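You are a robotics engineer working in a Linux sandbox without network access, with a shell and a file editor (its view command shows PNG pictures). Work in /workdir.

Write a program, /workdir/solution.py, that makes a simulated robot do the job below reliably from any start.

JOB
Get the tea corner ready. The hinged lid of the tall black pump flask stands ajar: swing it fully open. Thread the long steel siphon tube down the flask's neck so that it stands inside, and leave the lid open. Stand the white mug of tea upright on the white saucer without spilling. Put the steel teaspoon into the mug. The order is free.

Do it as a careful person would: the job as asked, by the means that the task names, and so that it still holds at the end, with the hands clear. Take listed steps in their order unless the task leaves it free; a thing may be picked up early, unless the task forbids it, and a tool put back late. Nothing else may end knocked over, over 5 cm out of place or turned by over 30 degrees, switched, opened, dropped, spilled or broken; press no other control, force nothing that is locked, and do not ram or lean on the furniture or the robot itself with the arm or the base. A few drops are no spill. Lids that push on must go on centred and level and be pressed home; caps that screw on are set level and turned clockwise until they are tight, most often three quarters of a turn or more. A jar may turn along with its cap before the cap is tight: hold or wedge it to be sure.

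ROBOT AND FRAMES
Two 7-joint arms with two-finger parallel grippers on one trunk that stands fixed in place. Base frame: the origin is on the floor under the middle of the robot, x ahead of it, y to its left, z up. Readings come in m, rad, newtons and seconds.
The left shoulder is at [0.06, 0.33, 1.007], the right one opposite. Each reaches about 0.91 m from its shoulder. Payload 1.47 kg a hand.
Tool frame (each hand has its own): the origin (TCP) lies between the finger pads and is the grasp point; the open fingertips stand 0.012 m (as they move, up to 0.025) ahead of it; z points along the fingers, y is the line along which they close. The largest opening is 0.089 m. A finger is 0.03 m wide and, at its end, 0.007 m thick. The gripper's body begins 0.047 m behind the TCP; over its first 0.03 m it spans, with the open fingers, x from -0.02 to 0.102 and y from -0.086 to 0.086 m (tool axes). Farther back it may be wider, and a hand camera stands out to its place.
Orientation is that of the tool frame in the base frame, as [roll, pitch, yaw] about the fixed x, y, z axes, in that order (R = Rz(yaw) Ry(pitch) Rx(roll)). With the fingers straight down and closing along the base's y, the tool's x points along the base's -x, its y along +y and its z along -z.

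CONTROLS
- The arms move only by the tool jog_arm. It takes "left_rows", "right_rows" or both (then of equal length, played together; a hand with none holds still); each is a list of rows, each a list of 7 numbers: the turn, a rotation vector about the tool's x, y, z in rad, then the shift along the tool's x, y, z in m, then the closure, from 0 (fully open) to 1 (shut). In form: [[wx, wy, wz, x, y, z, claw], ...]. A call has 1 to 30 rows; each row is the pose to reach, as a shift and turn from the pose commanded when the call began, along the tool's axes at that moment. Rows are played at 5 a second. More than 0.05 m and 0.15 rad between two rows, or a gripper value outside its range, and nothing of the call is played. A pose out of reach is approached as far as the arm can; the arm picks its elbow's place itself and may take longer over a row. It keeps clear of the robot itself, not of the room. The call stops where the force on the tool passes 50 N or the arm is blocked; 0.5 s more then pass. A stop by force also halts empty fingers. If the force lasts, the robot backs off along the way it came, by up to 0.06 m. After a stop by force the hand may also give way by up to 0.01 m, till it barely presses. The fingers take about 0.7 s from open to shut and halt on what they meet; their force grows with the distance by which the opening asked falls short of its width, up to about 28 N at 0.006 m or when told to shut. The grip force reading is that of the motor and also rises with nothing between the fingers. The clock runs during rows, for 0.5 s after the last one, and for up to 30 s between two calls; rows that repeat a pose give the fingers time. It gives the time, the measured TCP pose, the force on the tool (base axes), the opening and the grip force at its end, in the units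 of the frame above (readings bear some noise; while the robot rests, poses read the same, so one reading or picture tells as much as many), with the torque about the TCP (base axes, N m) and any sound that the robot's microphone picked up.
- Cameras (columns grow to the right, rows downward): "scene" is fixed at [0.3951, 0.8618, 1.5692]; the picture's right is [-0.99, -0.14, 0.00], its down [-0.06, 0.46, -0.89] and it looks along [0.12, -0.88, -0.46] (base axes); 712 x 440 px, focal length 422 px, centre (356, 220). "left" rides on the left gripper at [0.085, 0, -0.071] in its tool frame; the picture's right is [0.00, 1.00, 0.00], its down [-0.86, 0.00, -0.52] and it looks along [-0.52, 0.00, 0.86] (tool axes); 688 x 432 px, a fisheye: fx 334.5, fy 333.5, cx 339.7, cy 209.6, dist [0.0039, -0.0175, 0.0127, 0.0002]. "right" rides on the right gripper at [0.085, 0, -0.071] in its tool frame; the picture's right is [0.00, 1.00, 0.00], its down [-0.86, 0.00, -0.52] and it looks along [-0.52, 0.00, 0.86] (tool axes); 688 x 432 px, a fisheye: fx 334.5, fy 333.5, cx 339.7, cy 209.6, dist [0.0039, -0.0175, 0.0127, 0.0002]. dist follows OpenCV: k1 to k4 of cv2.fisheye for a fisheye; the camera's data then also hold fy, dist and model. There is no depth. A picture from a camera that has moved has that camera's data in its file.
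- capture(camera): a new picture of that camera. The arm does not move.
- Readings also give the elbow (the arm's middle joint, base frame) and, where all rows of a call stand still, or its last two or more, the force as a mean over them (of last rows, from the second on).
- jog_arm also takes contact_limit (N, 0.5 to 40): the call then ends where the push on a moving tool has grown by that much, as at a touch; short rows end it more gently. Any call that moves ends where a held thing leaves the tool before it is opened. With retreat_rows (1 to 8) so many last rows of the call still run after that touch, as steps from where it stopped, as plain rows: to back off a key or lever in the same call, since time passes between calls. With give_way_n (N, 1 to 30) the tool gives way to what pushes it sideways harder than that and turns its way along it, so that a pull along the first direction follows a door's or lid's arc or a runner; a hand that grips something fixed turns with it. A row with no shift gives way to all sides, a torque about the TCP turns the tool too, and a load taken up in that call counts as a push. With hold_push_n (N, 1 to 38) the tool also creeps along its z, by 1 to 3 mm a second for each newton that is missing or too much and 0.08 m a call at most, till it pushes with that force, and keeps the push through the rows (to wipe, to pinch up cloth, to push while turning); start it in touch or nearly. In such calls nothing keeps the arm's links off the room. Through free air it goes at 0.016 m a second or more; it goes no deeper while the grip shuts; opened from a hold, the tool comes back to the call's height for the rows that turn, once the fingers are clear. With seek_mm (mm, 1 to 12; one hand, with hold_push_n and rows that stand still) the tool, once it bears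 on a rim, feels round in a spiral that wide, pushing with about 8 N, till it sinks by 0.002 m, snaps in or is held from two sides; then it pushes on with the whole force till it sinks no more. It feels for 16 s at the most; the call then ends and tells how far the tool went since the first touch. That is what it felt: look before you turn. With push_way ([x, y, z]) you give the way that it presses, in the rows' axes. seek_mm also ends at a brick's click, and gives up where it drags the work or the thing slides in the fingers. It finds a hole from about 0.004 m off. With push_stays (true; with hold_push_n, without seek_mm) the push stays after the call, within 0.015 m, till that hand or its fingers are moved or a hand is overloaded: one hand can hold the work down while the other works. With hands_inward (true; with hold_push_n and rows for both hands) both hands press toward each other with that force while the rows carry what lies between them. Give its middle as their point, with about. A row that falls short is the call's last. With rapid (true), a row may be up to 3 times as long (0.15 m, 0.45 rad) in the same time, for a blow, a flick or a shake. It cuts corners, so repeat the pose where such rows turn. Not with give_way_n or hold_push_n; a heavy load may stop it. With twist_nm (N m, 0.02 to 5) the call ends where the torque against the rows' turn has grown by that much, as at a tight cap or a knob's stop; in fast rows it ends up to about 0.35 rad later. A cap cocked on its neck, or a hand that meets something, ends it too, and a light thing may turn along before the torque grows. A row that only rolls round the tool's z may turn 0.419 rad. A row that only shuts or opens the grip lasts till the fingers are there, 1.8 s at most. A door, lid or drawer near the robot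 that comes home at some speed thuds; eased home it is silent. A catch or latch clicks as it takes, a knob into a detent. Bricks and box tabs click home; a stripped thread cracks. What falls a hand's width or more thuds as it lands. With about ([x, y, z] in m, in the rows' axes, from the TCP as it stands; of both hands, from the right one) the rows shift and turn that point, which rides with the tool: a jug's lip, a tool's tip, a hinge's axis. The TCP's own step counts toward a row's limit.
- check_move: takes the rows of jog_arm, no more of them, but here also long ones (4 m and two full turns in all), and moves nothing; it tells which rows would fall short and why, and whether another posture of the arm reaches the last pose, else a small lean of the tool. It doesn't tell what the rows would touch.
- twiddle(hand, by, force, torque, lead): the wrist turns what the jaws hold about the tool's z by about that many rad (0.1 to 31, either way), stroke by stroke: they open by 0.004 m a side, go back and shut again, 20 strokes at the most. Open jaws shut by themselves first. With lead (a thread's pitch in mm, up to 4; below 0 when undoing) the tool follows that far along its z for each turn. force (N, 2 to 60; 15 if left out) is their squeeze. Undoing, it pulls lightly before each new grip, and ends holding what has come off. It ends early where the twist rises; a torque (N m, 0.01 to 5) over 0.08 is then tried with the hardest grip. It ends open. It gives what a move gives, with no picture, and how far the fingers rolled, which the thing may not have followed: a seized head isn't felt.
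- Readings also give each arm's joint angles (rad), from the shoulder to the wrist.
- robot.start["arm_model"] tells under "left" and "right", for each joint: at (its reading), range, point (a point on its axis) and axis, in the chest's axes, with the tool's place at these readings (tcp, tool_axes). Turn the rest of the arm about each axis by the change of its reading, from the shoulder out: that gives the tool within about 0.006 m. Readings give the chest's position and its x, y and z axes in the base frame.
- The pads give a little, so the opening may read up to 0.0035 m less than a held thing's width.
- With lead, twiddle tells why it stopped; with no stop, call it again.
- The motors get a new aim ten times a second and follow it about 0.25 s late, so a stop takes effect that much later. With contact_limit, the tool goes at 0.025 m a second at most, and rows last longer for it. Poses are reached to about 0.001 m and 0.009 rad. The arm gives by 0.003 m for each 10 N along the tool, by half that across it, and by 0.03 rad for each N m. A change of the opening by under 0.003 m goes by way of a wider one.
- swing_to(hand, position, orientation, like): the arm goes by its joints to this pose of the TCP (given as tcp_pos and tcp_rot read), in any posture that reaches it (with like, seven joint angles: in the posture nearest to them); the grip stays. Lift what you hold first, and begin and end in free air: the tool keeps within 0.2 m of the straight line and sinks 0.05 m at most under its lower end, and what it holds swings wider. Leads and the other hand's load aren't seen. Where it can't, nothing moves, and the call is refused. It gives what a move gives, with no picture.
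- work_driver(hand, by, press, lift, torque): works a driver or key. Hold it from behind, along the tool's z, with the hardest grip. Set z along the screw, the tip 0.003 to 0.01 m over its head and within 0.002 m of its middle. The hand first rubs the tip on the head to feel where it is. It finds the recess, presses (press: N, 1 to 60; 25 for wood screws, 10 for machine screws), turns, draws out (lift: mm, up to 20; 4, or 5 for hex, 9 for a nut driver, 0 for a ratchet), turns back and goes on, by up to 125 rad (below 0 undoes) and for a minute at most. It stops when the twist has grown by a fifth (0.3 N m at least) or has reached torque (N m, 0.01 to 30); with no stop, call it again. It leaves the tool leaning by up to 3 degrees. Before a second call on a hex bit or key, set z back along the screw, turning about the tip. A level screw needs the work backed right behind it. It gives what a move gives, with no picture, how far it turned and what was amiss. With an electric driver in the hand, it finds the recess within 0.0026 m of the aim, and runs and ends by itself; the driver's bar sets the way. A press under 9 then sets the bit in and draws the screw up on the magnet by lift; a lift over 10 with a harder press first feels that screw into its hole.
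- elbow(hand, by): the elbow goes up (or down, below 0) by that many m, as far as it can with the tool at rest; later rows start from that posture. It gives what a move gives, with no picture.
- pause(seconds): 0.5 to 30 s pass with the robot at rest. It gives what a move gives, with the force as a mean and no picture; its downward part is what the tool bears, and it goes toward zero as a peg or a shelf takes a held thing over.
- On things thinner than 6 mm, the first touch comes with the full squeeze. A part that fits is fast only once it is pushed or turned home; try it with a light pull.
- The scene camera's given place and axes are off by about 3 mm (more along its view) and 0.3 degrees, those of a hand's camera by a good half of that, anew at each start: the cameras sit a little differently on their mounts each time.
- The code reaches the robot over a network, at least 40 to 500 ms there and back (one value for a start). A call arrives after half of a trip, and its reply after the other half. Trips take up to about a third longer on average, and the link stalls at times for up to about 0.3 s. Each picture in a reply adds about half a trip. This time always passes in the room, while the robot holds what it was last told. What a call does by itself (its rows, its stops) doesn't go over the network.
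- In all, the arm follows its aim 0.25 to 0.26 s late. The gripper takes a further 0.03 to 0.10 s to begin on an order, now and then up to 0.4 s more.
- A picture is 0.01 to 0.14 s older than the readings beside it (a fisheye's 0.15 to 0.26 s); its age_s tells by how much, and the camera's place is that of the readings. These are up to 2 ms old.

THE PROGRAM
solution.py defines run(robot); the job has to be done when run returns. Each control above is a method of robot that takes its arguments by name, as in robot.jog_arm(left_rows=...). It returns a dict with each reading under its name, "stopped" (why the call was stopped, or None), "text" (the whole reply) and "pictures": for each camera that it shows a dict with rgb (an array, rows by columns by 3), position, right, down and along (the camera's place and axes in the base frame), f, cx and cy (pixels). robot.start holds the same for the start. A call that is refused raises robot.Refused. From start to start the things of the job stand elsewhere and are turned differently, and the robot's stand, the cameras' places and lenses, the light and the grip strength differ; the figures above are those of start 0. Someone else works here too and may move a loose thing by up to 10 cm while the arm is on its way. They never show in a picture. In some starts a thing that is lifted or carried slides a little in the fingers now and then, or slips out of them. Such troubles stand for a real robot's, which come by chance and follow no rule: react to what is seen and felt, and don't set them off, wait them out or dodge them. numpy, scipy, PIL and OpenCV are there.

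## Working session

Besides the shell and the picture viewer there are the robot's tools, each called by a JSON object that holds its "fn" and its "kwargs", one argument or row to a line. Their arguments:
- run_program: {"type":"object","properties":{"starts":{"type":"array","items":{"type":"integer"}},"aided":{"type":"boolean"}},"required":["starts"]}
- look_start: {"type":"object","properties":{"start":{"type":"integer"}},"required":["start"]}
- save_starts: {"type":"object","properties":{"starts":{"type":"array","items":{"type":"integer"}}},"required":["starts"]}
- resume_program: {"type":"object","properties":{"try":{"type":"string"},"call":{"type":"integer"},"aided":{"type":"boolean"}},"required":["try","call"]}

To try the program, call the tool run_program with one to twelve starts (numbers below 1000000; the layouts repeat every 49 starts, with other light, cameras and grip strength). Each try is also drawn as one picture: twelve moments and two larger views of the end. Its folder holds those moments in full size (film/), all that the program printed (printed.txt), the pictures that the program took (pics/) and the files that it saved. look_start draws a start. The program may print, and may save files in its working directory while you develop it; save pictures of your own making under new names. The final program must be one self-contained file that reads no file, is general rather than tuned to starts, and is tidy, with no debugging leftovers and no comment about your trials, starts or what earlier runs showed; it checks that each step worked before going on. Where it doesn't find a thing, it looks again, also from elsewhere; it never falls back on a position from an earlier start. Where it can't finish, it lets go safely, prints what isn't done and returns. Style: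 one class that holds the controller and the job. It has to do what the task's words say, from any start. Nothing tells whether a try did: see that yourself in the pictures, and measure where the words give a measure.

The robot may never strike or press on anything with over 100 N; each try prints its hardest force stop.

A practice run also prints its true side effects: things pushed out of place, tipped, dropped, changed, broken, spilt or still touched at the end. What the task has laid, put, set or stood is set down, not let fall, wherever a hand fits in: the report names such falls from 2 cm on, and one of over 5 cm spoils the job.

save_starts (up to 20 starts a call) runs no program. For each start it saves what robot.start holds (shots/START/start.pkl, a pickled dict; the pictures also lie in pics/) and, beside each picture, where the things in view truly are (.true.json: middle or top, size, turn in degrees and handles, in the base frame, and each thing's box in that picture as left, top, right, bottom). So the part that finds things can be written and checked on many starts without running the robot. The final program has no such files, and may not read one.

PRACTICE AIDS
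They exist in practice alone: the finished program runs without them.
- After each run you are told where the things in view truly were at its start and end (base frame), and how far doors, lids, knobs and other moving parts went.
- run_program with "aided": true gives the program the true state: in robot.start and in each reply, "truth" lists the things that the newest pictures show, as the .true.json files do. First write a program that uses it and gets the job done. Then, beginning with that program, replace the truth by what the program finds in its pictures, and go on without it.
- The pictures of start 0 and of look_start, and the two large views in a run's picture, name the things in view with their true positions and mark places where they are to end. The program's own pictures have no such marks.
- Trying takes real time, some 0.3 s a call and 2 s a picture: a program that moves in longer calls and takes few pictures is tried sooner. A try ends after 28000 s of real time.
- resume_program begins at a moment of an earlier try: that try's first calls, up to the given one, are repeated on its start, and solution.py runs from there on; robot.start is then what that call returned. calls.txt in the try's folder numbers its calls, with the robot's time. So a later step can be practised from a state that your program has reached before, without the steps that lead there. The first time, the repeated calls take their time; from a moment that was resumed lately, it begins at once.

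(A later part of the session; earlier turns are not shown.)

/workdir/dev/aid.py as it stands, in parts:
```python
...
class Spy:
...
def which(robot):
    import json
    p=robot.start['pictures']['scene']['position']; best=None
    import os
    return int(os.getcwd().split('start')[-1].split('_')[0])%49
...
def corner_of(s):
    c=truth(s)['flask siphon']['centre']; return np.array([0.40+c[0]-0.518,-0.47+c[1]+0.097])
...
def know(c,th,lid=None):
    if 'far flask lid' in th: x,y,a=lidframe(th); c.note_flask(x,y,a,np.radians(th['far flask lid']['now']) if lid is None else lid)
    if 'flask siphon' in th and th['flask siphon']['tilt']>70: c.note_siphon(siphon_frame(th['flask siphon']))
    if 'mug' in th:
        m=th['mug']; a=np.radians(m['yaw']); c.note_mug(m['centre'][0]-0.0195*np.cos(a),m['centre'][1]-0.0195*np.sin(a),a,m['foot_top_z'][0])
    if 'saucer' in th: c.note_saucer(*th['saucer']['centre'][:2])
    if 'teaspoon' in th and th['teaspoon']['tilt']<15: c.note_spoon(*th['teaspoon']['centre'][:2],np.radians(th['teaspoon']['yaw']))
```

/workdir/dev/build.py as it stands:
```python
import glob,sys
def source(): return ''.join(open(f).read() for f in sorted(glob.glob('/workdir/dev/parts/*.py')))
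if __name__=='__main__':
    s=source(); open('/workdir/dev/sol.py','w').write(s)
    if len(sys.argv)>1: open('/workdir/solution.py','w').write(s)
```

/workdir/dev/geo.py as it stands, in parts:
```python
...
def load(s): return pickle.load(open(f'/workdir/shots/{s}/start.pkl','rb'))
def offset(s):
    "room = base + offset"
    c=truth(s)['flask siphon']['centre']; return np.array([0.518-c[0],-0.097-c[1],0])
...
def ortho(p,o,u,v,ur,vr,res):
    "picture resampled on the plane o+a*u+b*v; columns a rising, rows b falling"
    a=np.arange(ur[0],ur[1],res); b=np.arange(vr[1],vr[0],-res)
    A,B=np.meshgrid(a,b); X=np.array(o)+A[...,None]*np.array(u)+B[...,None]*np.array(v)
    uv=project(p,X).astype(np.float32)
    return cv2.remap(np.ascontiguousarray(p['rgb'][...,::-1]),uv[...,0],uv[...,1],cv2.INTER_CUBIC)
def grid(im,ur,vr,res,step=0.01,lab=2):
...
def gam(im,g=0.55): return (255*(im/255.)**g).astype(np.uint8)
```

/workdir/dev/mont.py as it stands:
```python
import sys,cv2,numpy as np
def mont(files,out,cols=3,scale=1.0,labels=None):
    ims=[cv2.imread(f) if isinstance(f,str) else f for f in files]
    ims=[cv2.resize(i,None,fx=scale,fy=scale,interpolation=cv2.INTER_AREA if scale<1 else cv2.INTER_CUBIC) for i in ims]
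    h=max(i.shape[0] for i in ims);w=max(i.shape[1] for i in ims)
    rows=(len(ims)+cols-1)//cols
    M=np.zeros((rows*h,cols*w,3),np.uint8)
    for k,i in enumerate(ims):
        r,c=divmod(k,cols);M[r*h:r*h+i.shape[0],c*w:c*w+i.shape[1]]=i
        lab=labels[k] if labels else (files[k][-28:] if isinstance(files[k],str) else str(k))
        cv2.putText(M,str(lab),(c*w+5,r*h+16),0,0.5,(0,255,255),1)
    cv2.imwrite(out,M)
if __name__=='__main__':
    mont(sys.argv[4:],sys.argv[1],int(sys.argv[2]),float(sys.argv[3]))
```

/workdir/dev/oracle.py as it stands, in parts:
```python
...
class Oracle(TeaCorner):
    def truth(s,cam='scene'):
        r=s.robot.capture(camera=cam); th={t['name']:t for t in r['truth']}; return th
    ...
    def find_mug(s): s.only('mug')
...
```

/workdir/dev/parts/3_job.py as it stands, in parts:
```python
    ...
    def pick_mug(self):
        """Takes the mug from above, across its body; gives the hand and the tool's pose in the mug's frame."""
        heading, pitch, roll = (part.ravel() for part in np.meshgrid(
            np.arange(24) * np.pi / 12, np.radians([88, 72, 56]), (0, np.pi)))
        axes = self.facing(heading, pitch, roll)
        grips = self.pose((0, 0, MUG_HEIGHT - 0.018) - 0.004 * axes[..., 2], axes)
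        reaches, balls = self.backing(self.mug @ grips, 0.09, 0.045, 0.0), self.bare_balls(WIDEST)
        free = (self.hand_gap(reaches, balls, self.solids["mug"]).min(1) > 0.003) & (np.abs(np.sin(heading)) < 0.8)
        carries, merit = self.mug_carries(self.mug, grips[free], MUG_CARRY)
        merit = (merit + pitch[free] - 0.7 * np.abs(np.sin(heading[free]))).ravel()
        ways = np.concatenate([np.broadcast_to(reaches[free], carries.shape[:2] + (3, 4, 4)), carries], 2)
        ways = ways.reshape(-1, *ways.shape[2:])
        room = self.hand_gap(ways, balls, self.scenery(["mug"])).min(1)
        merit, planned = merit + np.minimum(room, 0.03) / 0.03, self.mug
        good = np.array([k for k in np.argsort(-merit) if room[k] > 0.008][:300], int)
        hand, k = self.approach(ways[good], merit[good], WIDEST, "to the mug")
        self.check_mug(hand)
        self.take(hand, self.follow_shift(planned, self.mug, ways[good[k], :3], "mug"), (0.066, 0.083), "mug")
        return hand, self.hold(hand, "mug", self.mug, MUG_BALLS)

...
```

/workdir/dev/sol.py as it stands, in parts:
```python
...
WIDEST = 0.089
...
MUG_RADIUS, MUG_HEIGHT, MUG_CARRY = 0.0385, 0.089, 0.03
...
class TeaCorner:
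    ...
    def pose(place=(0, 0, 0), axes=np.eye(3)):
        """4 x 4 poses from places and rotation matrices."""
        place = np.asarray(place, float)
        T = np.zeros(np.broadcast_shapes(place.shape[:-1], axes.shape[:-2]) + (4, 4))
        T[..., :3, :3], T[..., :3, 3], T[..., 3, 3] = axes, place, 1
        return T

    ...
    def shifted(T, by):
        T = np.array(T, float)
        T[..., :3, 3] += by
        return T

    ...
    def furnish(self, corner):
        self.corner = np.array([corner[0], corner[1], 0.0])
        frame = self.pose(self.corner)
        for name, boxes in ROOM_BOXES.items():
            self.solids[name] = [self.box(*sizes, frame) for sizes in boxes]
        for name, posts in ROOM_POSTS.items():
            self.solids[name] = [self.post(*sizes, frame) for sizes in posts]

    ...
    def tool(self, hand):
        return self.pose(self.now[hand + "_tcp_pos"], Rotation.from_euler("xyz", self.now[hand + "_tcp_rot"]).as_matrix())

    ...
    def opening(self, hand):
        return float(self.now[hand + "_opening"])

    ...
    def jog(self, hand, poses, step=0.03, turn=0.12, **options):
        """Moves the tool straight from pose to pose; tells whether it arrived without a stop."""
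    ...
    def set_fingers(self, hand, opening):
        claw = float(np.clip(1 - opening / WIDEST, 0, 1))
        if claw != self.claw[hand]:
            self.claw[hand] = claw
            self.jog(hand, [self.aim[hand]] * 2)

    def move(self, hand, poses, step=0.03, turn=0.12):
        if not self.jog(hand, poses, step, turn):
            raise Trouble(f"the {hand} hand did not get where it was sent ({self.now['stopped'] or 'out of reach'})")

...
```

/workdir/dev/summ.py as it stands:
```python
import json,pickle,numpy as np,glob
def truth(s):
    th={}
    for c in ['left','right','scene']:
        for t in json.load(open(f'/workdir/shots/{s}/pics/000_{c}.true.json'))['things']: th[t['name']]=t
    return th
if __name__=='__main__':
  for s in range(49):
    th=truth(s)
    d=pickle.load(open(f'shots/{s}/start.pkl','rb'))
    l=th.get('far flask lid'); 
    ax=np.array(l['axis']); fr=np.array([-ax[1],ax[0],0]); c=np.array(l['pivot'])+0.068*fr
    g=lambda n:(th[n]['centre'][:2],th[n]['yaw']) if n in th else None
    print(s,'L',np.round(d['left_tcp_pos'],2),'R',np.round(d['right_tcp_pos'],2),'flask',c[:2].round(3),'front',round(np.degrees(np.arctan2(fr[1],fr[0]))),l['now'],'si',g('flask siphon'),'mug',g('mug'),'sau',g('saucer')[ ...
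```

View /workdir/view/m.png

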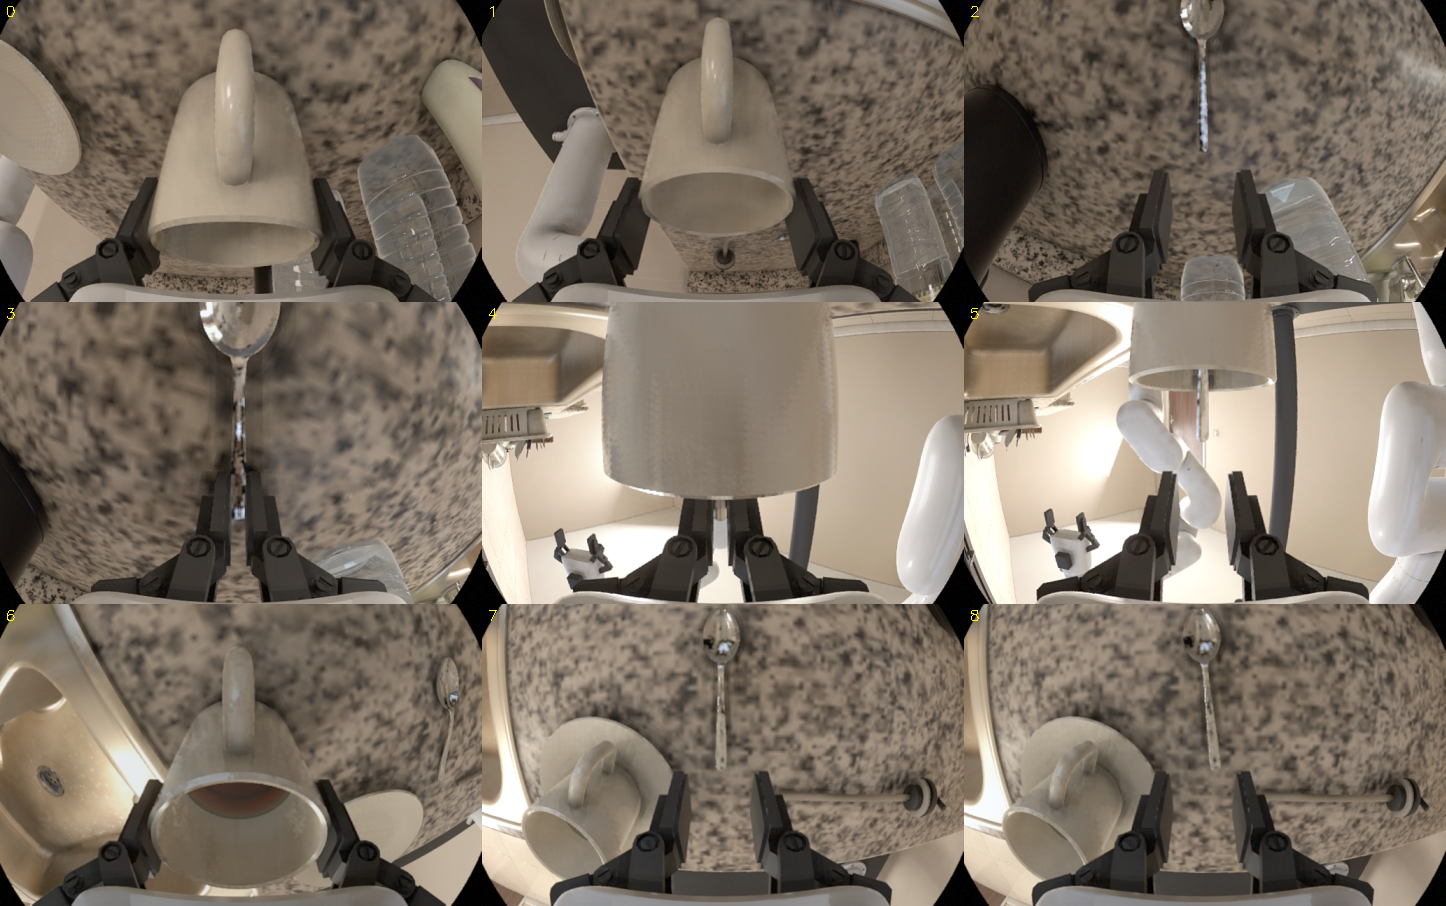

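```bash
cd /workdir && python3 - <<'E'
import sys; sys.path.insert(0,'/workdir/dev')
from aid import *
e=pickle.load(open(f'runs/011_start9/exp.pkl','rb'))
for k,(n,kw,x) in enumerate(e['log'][2:8]):
    print(x['time_s'],x['left_tcp_pos'],[(t['name'],t['centre']) for t in x.get('truth',[]) if t['name'] in('mug','saucer')], x['left_grip_force'])
E
cat > solution.py <<'E'
import sys
sys.path.insert(0,'/workdir/dev')
from oracle import *
def run(robot):
    s=which(robot); r=Spy(robot,False); c=Oracle(r); c.furnish(corner_of(s)); know(c,truth(s))
    c.only=lambda n,cam='scene': know(c,{k:v for k,v in c.truth(cam).items() if k==n})
    try:
        c.find_mug(); h,grip=c.pick_mug(); T=c.aim[h].copy(); last=None
        def rel(tag):
            nonlocal last
            t=[t for t in c.now.get('truth',[]) if t['name']=='mug']
            if t:
                d=np.array(t[0]['centre'])-c.tool(h)[:3,3]
                if last is None or np.linalg.norm(d-last)>0.002: print(tag,c.now['time_s'],d,t[0]['tilt'],c.opening(h),c.now[h+'_ft_force'],t[0]['foot_top_z']); last=d
        rel('start')
        for z in (0.01,0.02,0.03,0.045): c.move(h,[c.shifted(T,z*Z)],step=0.008); rel('up%.3f'%z)
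        for k,x in enumerate([-0.02,-0.04,-0.02,0]*5):
            c.move(h,[c.shifted(T,0.045*Z+x*X)],step=0.008); rel('mv%d'%k)
        c.jog(h,[T],step=0.004,contact_limit=3); c.set_fingers(h,WIDEST); c.move(h,[c.shifted(c.aim[h],0.05*Z)])
    except Trouble as e: print('TROUBLE',e)
E
sed -i 's/MUG_HEIGHT - 0.018) - 0.004 \* axes/MUG_HEIGHT - 0.036 + 0.04 * np.cos(pitch) ** 2) * XYZ/' dev/parts/3_job.py
python3 - <<'E'
p='/workdir/dev/parts/3_job.py'; s=open(p).read()
a=s.index('        grips = self.pose((0, 0, MUG_HEIGHT'); b=s.index('\n',a)
s=s[:a]+'        grips = self.pose((MUG_HEIGHT - 0.036 + 0.05 * np.cos(pitch) ** 2)[:, None] * Z, axes)'+s[b:]
open(p,'w').write(s)
E
python3 dev/build.py
```

```text
28.3 [0.4991, -0.16, 0.9756] [('mug', [0.5, -0.141, 0.945]), ('saucer', [0.305, -0.136, 0.911])] 0.1
30.0 [0.4996, -0.1597, 0.976] [('mug', [0.5, -0.141, 0.945]), ('saucer', [0.305, -0.136, 0.911])] 26.0
36.5 [0.3045, -0.1343, 1.0044] [('mug', [0.305, -0.118, 0.952]), ('saucer', [0.159, -0.108, 0.821])] 26.1
37.6 [0.306, -0.1348, 0.9968] [('mug', [0.306, -0.119, 0.945]), ('saucer', [0.179, -0.057, 0.816])] 26.1
38.7 [0.3059, -0.135, 0.997] [('mug', [0.306, -0.118, 0.945]), ('saucer', [0.179, -0.057, 0.816])] 26.1
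40.1 [0.3048, -0.1349, 0.997] [('mug', [0.306, -0.118, 0.945]), ('saucer', [0.179, -0.057, 0.816])] 0.1
```

{"fn": "run_program", "kwargs": {
  "starts": [9,1,3,4,5,6],
  "aided": true
}}

```text
start 9: the program ran to its end; ended at 69 s after 35 calls; force stops 0; side effects: none; picture: runs/012_start9/film.png
truly, at the start (base frame, m): far flask lid middle [0.617, -0.612, 1.243], turned to 34.3 degrees (shut 0.0, open 95.0); flask siphon middle [0.318, -0.447, 0.915], turned 148.0 degrees; mug middle [0.5, -0.141, 0.945], turned 90.0 degrees; saucer middle [0.305, -0.136, 0.911], turned -119.0 degrees; teaspoon middle [0.477, -0.417, 0.907], turned -161.0 degrees; tap spout middle [0.651, 0.196, 1.162], turned to 0.0 degrees (shut 0.0, open 115.0); tray middle [0.752, 0.157, 1.042], turned -90.0 degrees; tap lever middle [0.684, 0.067, 0.974], turned to -0.0 degrees (shut 0.0, open 45.0); sponge middle [0.699, 0.53, 0.935]
truly, at the end (base frame, m): far flask lid middle [0.617, -0.612, 1.243], turned to 34.3 degrees (shut 0.0, open 95.0); flask siphon middle [0.318, -0.447, 0.915], turned 148.0 degrees; mug middle [0.501, -0.142, 0.945], turned 90.0 degrees; saucer middle [0.305, -0.136, 0.911], turned -119.0 degrees; teaspoon middle [0.477, -0.417, 0.907], turned -161.0 degrees; water bottle middle [0.576, -0.286, 1.045], turned -140.0 degrees; water bottle middle [0.653, -0.212, 1.045], turned -132.0 degrees; dish soap bottle middle [0.678, -0.12, 1.003], turned 174.0 degrees; soap bottle flip cap middle [0.655, -0.146, 1.106], turned to 152.0 degrees (shut 0.0, open 160.0); bottle cap middle [0.576, -0.286, 1.187], turned -140.0 degrees; bottle cap middle [0.653, -0.212, 1.187], turned -132.0 degrees; tap spout middle [0.651, 0.196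, 1.162], turned to 0.0 degrees (shut 0.0, open 115.0); water bottle middle [0.723, -0.317, 1.045], turned -65.0 degrees; tap lever middle [0.684, 0.067, 0.974], turned to -0.0 degrees (shut 0.0, open 45.0); bottle cap middle [0.723, -0.317, 1.187], turned -65.0 degrees; tray middle [0.752, 0.157, 1.042], turned -90.0 degrees
truly, parts that move: far flask lid turns from 0 (shut) to 95 (open) degrees: 34.3 at the start, 34.3 to 34.3 on the way, 34.3 at the end; tap spout turns from 0 (shut) to 115 (open) degrees: 0 at the start, 0 to 0 on the way, 0 at the end; tap lever turns from 0 (shut) to 45 (open) degrees: -0 at the start, -0 to -0 on the way, -0 at the end; soap bottle flip cap turns from 0 (shut) to 160 (open) degrees: 152 at the start, 152 to 152 on the way, 152 at the end
take mug right 0.0781 [-1.1, 0.2, 2.4]
start 36.3 [ 0.     0.02  -0.009] 0 0.0781 [-1.1, 0.2, 2.4] [0.9, 0.989]

start 1: the program ran to its end; ended at 66 s after 35 calls; force stops 0; side effects: none; picture: runs/012_start1/film.png
truly, at the start (base frame, m): far flask lid middle [0.765, -0.24, 1.243], turned to 34.3 degrees (shut 0.0, open 95.0); flask siphon middle [0.468, -0.097, 0.915], turned 148.0 degrees; mug middle [0.643, 0.201, 0.945], turned 29.0 degrees; saucer middle [0.411, 0.233, 0.911], turned -85.0 degrees; teaspoon middle [0.54, 0.07, 0.907], turned 0.0 degrees
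truly, at the end (base frame, m): far flask lid middle [0.765, -0.24, 1.243], turned to 34.3 degrees (shut 0.0, open 95.0); flask siphon middle [0.468, -0.097, 0.915], turned 148.0 degrees; mug middle [0.643, 0.201, 0.945], turned 29.0 degrees; saucer middle [0.411, 0.233, 0.911], turned -85.0 degrees; teaspoon middle [0.54, 0.07, 0.907], turned 0.0 degrees; water bottle middle [0.726, 0.064, 1.045], turned -140.0 degrees; water bottle middle [0.803, 0.138, 1.045], turned -132.0 degrees; dish soap bottle middle [0.828, 0.23, 1.003], turned 174.0 degrees; soap bottle flip cap middle [0.805, 0.204, 1.106], turned to 152.0 degrees (shut 0.0, open 160.0); bottle cap middle [0.803, 0.138, 1.187], turned -132.0 degrees; water bottle middle [0.873, 0.033, 1.045], turned -65.0 degrees; tap lever middle [0.834, 0.417, 0.974], turned to -0.0 degrees (shut 0.0, open 45.0); bottle cap middle [0.873, 0.033, 1.187], turned -65.0 degrees; sink plug middle [0.5, 0.48, 0.744], turned -90.0 degrees; tray middle [0.902, 0.507, 1.042], turned -90.0 degrees
truly, parts that move: far flask lid turns from 0 (shut) to 95 (open) degrees: 34.3 at the start, 34.3 to 34.3 on the way, 34.3 at the end; soap bottle flip cap turns from 0 (shut) to 160 (open) degrees: 152 at the start, 152 to 152 on the way, 152 at the end; tap spout turns from 0 (shut) to 115 (open) degrees: 0 at the start, 0 to 0 on the way, 0 at the end; tap lever turns from 0 (shut) to 45 (open) degrees: -0 at the start, -0 to -0 on the way, -0 at the end
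take mug left 0.0772 [0.7, -0.3, 0.1]
start 24.4 [ 0.017  0.009 -0.008] 0 0.0772 [0.7, -0.3, 0.1] [0.9, 0.989]
mv0 31.4 [ 0.017  0.009 -0.01 ] 0 0.0756 [-0.4, 0.1, -2.6] [0.944, 1.034]
mv19 59.1 [ 0.018  0.01  -0.014] 1 0.0756 [0.4, 0.3, -4.3] [0.939, 1.03]

start 3: the program ran to its end; ended at 53 s after 34 calls; force stops 0; side effects: none; picture: runs/012_start3/film.png
truly, at the start (base frame, m): far flask lid middle [0.57, -0.26, 1.243], turned to 34.3 degrees (shut 0.0, open 95.0); flask siphon middle [0.368, -0.097, 0.915], turned 148.0 degrees; flask top [0.573, -0.268, 0.949], turned 20.0 degrees; mug middle [0.53, 0.215, 0.945], turned -74.0 degrees; saucer middle [0.326, 0.22, 0.911], turned 15.0 degrees; teaspoon middle [0.377, 0.07, 0.907], turned -9.0 degrees; pump flask middle [0.578, -0.28, 1.046], turned 20.0 degrees; far flask pump middle [0.561, -0.235, 1.251], slid to -0.0 (shut 0.0, open 0.022); bottle cap middle [0.626, 0.064, 1.187], turned -140.0 degrees; soap bottle flip cap middle [0.705, 0.204, 1.106], turned to 152.0 degrees (shut 0.0, open 160.0); bottle cap middle [0.703, 0.138, 1.187], turned -132.0 degrees; tap spout middle [0.701, 0.546, 1.162], turned to 0.0 degrees (shut 0.0, open 115.0); water bottle middle [0.626, 0.064, 1.045], turned -140.0 degrees
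truly, at the end (base frame, m): far flask lid middle [0.57, -0.26, 1.243], turned to 34.3 degrees (shut 0.0, open 95.0); flask siphon middle [0.368, -0.097, 0.915], turned 148.0 degrees; mug middle [0.53, 0.215, 0.945], turned -74.0 degrees; saucer middle [0.326, 0.22, 0.911], turned 15.0 degrees; teaspoon middle [0.377, 0.07, 0.907], turned -9.0 degrees; water bottle middle [0.626, 0.064, 1.045], turned -140.0 degrees; water bottle middle [0.703, 0.138, 1.045], turned -132.0 degrees; dish soap bottle middle [0.728, 0.23, 1.003], turned 174.0 degrees; soap bottle flip cap middle [0.705, 0.204, 1.106], turned to 152.0 degrees (shut 0.0, open 160.0); bottle cap middle [0.626, 0.064, 1.187], turned -140.0 degrees; pump flask middle [0.578, -0.28, 1.046], turned 20.0 degrees; bottle cap middle [0.703, 0.138, 1.187], turned -132.0 degrees; tap lever middle [0.734, 0.417, 0.974], turned to -0.0 degrees (shut 0.0, open 45.0); far flask pump middle [0.561, -0.235, 1.251], slid to -0.0 (shut 0.0, open 0.022); water bottle middle [0.773, 0.033, 1.045], turned -65.0 degrees; bottle cap middle [0.773, 0.033, 1.187], turned -65.0 degrees
truly, parts that move: far flask lid turns from 0 (shut) to 95 (open) degrees: 34.3 at the start, 34.3 to 34.3 on the way, 34.3 at the end; far flask pump slides from 0 (shut) to 22 (open) mm: -0 at the start, -0 to -0 on the way, -0 at the end; soap bottle flip cap turns from 0 (shut) to 160 (open) degrees: 152 at the start, 152 to 152 on the way, 152 at the end; tap spout turns from 0 (shut) to 115 (open) degrees: 0 at the start, 0 to 0 on the way, 0 at the end; tap lever turns from 0 (shut) to 45 (open) degrees: -0 at the start, -0 to -0 on the way, -0 at the end
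take mug left 0.0759 [-1.1, 0.4, 2.6]
start 17.3 [ 0.005 -0.018 -0.01 ] 0 0.0759 [-1.1, 0.4, 2.6] [0.9, 0.989]

start 4: the program ran to its end; ended at 70 s after 35 calls; force stops 0; side effects: none; picture: runs/012_start4/film.png
truly, at the start (base frame, m): far flask lid middle [0.669, -0.232, 1.243], turned to 34.3 degrees (shut 0.0, open 95.0); flask siphon middle [0.418, -0.097, 0.915], turned 148.0 degrees; mug middle [0.564, 0.22, 0.945], turned -2.0 degrees; saucer middle [0.406, 0.199, 0.911], turned 86.0 degrees; teaspoon middle [0.507, -0.02, 0.907], turned 100.0 degrees; pump flask middle [0.685, -0.218, 1.046], turned 131.0 degrees; bottle cap middle [0.676, 0.064, 1.187], turned -140.0 degrees
truly, at the end (base frame, m): far flask lid middle [0.669, -0.232, 1.243], turned to 34.3 degrees (shut 0.0, open 95.0); flask siphon middle [0.418, -0.097, 0.915], turned 148.0 degrees; mug middle [0.564, 0.221, 0.945], turned -2.0 degrees; saucer middle [0.406, 0.199, 0.911], turned 86.0 degrees; teaspoon middle [0.507, -0.02, 0.907], turned 100.0 degrees; water bottle middle [0.676, 0.064, 1.045], turned -140.0 degrees; water bottle middle [0.753, 0.138, 1.045], turned -132.0 degrees; dish soap bottle middle [0.778, 0.23, 1.003], turned 174.0 degrees; soap bottle flip cap middle [0.755, 0.204, 1.106], turned to 152.0 degrees (shut 0.0, open 160.0); bottle cap middle [0.676, 0.064, 1.187], turned -140.0 degrees; bottle cap middle [0.753, 0.138, 1.187], turned -132.0 degrees; tap lever middle [0.784, 0.417, 0.974], turned to -0.0 degrees (shut 0.0, open 45.0); water bottle middle [0.823, 0.033, 1.045], turned -65.0 degrees; pump flask middle [0.685, -0.218, 1.046], turned 131.0 degrees; bottle cap middle [0.823, 0.033, 1.187], turned -65.0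 degrees; sink plug middle [0.45, 0.48, 0.744], turned -90.0 degrees
truly, parts that move: far flask lid turns from 0 (shut) to 95 (open) degrees: 34.3 at the start, 34.3 to 34.3 on the way, 34.3 at the end; soap bottle flip cap turns from 0 (shut) to 160 (open) degrees: 152 at the start, 152 to 152 on the way, 152 at the end; tap spout turns from 0 (shut) to 115 (open) degrees: 0 at the start, 0 to 0 on the way, 0 at the end; tap lever turns from 0 (shut) to 45 (open) degrees: -0 at the start, -0 to -0 on the way, -0 at the end
take mug left 0.0761 [0.4, 2.6, 2.0]
start 28.3 [ 0.02   0.    -0.009] 0 0.0761 [0.4, 2.6, 2.0] [0.9, 0.989]

start 5: the program ran to its end; ended at 58 s after 34 calls; force stops 0; side effects: none; picture: runs/012_start5/film.png
truly, at the start (base frame, m): far flask lid middle [0.599, -0.129, 1.243], turned to 34.3 degrees (shut 0.0, open 95.0); flask siphon middle [0.418, -0.097, 0.915], turned 148.0 degrees; mug middle [0.617, 0.198, 0.945], turned 83.0 degrees; saucer middle [0.43, 0.19, 0.911], turned -90.0 degrees; teaspoon middle [0.49, 0.07, 0.907], turned 0.0 degrees; far flask pump middle [0.572, -0.13, 1.251], slid to -0.0 (shut 0.0, open 0.022); pump flask middle [0.62, -0.127, 1.046], turned 94.0 degrees; bottle cap middle [0.676, 0.064, 1.187], turned -140.0 degrees
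truly, at the end (base frame, m): far flask lid middle [0.599, -0.129, 1.243], turned to 34.3 degrees (shut 0.0, open 95.0); flask siphon middle [0.418, -0.097, 0.915], turned 148.0 degrees; mug middle [0.618, 0.196, 0.945], turned 83.0 degrees; saucer middle [0.43, 0.19, 0.911], turned -90.0 degrees; teaspoon middle [0.49, 0.07, 0.907], turned 0.0 degrees; water bottle middle [0.676, 0.064, 1.045], turned -140.0 degrees; water bottle middle [0.753, 0.138, 1.045], turned -132.0 degrees; dish soap bottle middle [0.778, 0.23, 1.003], turned 174.0 degrees; soap bottle flip cap middle [0.755, 0.204, 1.106], turned to 152.0 degrees (shut 0.0, open 160.0); bottle cap middle [0.753, 0.138, 1.187], turned -132.0 degrees; water bottle middle [0.823, 0.033, 1.045], turned -65.0 degrees; tap lever middle [0.784, 0.417, 0.974], turned to -0.0 degrees (shut 0.0, open 45.0); pump flask middle [0.62, -0.127, 1.046], turned 94.0 degrees; bottle cap middle [0.823, 0.033, 1.187], turned -65.0 degrees; far flask pump middle [0.572, -0.13, 1.251], slid to -0.0 (shut 0.0, open 0.022); tray middle [0.852, 0.507, 1.042], turned -90.0 degrees
truly, parts that move: far flask lid turns from 0 (shut) to 95 (open) degrees: 34.3 at the start, 34.3 to 34.3 on the way, 34.3 at the end; far flask pump slides from 0 (shut) to 22 (open) mm: -0 at the start, -0 to -0 on the way, -0 at the end; soap bottle flip cap turns from 0 (shut) to 160 (open) degrees: 152 at the start, 152 to 152 on the way, 152 at the end; tap lever turns from 0 (shut) to 45 (open) degrees: -0 at the start, -0 to -0 on the way, -0 at the end
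take mug left 0.0777 [0.6, -0.3, -1.3]
start 19.7 [ 0.002  0.019 -0.009] 0 0.0777 [0.6, -0.3, -1.3] [0.9, 0.989]

start 6: the program ran to its end; ended at 65 s after 34 calls; force stops 0; side effects: none; picture: runs/012_start6/film.png
truly, at the start (base frame, m): far flask lid middle [0.639, -0.203, 1.243], turned to 34.3 degrees (shut 0.0, open 95.0); flask siphon middle [0.418, -0.097, 0.915], turned 148.0 degrees; mug middle [0.585, 0.205, 0.945], turned -137.0 degrees; saucer middle [0.383, 0.195, 0.911], turned 176.0 degrees; teaspoon middle [0.49, 0.07, 0.907], turned 0.0 degrees; pump flask middle [0.655, -0.189, 1.046], turned 133.0 degrees; bottle cap middle [0.676, 0.064, 1.187], turned -140.0 degrees
truly, at the end (base frame, m): far flask lid middle [0.639, -0.203, 1.243], turned to 34.3 degrees (shut 0.0, open 95.0); flask siphon middle [0.418, -0.097, 0.915], turned 148.0 degrees; mug middle [0.587, 0.206, 0.945], turned -137.0 degrees; saucer middle [0.383, 0.195, 0.911], turned 176.0 degrees; teaspoon middle [0.49, 0.07, 0.907], turned 0.0 degrees; water bottle middle [0.676, 0.064, 1.045], turned -140.0 degrees; water bottle middle [0.753, 0.138, 1.045], turned -132.0 degrees; dish soap bottle middle [0.778, 0.23, 1.003], turned 174.0 degrees; soap bottle flip cap middle [0.755, 0.204, 1.106], turned to 152.0 degrees (shut 0.0, open 160.0); bottle cap middle [0.676, 0.064, 1.187], turned -140.0 degrees; bottle cap middle [0.753, 0.138, 1.187], turned -132.0 degrees; tap lever middle [0.784, 0.417, 0.974], turned to -0.0 degrees (shut 0.0, open 45.0); water bottle middle [0.823, 0.033, 1.045], turned -65.0 degrees; bottle cap middle [0.823, 0.033, 1.187], turned -65.0 degrees; pump flask middle [0.655, -0.189, 1.046], turned 133.0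 degrees; tray middle [0.852, 0.507, 1.042], turned -90.0 degrees
truly, parts that move: far flask lid turns from 0 (shut) to 95 (open) degrees: 34.3 at the start, 34.3 to 34.3 on the way, 34.3 at the end; soap bottle flip cap turns from 0 (shut) to 160 (open) degrees: 152 at the start, 152 to 152 on the way, 152 at the end; tap lever turns from 0 (shut) to 45 (open) degrees: -0 at the start, -0 to -0 on the way, -0 at the end; tap spout turns from 0 (shut) to 115 (open) degrees: 0 at the start, 0 to 0 on the way, 0 at the end
take mug left 0.0759 [0.2, 0.7, 2.0]
start 21.6 [-0.014 -0.013 -0.009] 0 0.0759 [0.2, 0.7, 2.0] [0.9, 0.989]
```

```bash
cd /workdir
python3 - <<'E'
import sys; sys.path.insert(0,'/workdir/dev')
from aid import *
from geo import *
from mont import mont
ims=[]
for s in (21,3,30):
    d=load(s)['pictures']
    ims+=[gam(d[c]['rgb'][...,::-1],0.8) for c in ('scene','left','right')]
mont(ims,'view/m.png',3,0.75)
print({k:(v if k!='rgb' else v.shape) for k,v in d['left'].items()})
E
```

```text
{'position': array([0.241, 0.33 , 1.301]), 'right': array([-0.001,  1.   , -0.003]), 'down': array([0.856, 0.002, 0.516]), 'along': array([ 0.516, -0.002, -0.856]), 'f': 334.5, 'cx': 339.7, 'cy': 209.6, 'fy': 333.5, 'dist': array([ 0.004, -0.018,  0.013,  0.   ]), 'model': 'fisheye', 'age_s': 0.226, 'rgb': (432, 688, 3)}
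```

View /workdir/view/m.png

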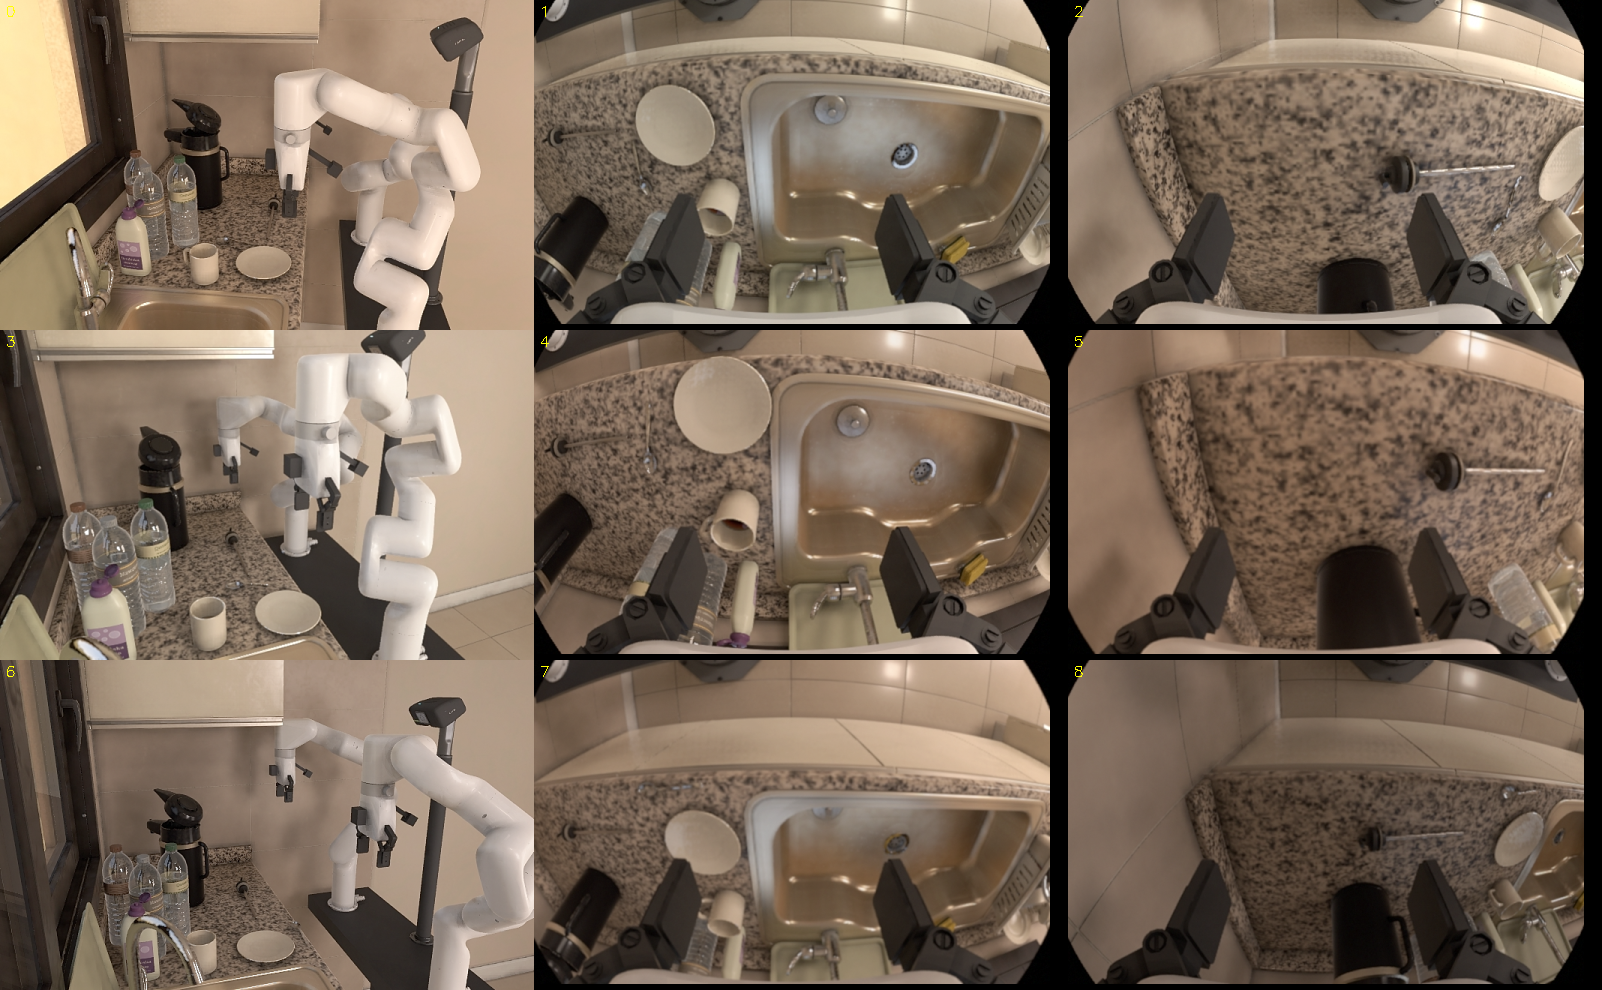

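```bash
cd /workdir && python3 - <<'E'
import sys; sys.path.insert(0,'/workdir/dev')
from aid import *
from geo import *
from mont import mont
def o(s,c,org,u,v,ur,vr,res):
    p=load(s)['pictures'][c]; return grid(gam(ortho(p,np.array(org)-offset(s),u,v,ur,vr,res),0.7),ur,vr,res,0.02,2)
ims=[o(3,'left',(0,0,0.9),Y,X,(0.2,0.8),(0.34,0.74),0.001), o(3,'right',(0,0,0.983),Y,X,(-0.6,-0.0),(0.34,0.74),0.001),
o(30,'scene',(0,-0.14,0),X,Z,(0.3,1.05),(1.3,1.7),0.00125),o(9,'scene',(0,-0.14,0),X,Z,(0.3,1.05),(1.3,1.7),0.00125),
o(30,'left',(0.4,0,0),Y,Z,(0.0,0.6),(0.8,0.95),0.001),o(21,'right',(0,0,0.983),Y,X,(-0.6,-0.0),(0.34,0.74),0.001)]
mont(ims,'view/m.png',2)
E
```

```text
(no output)
```

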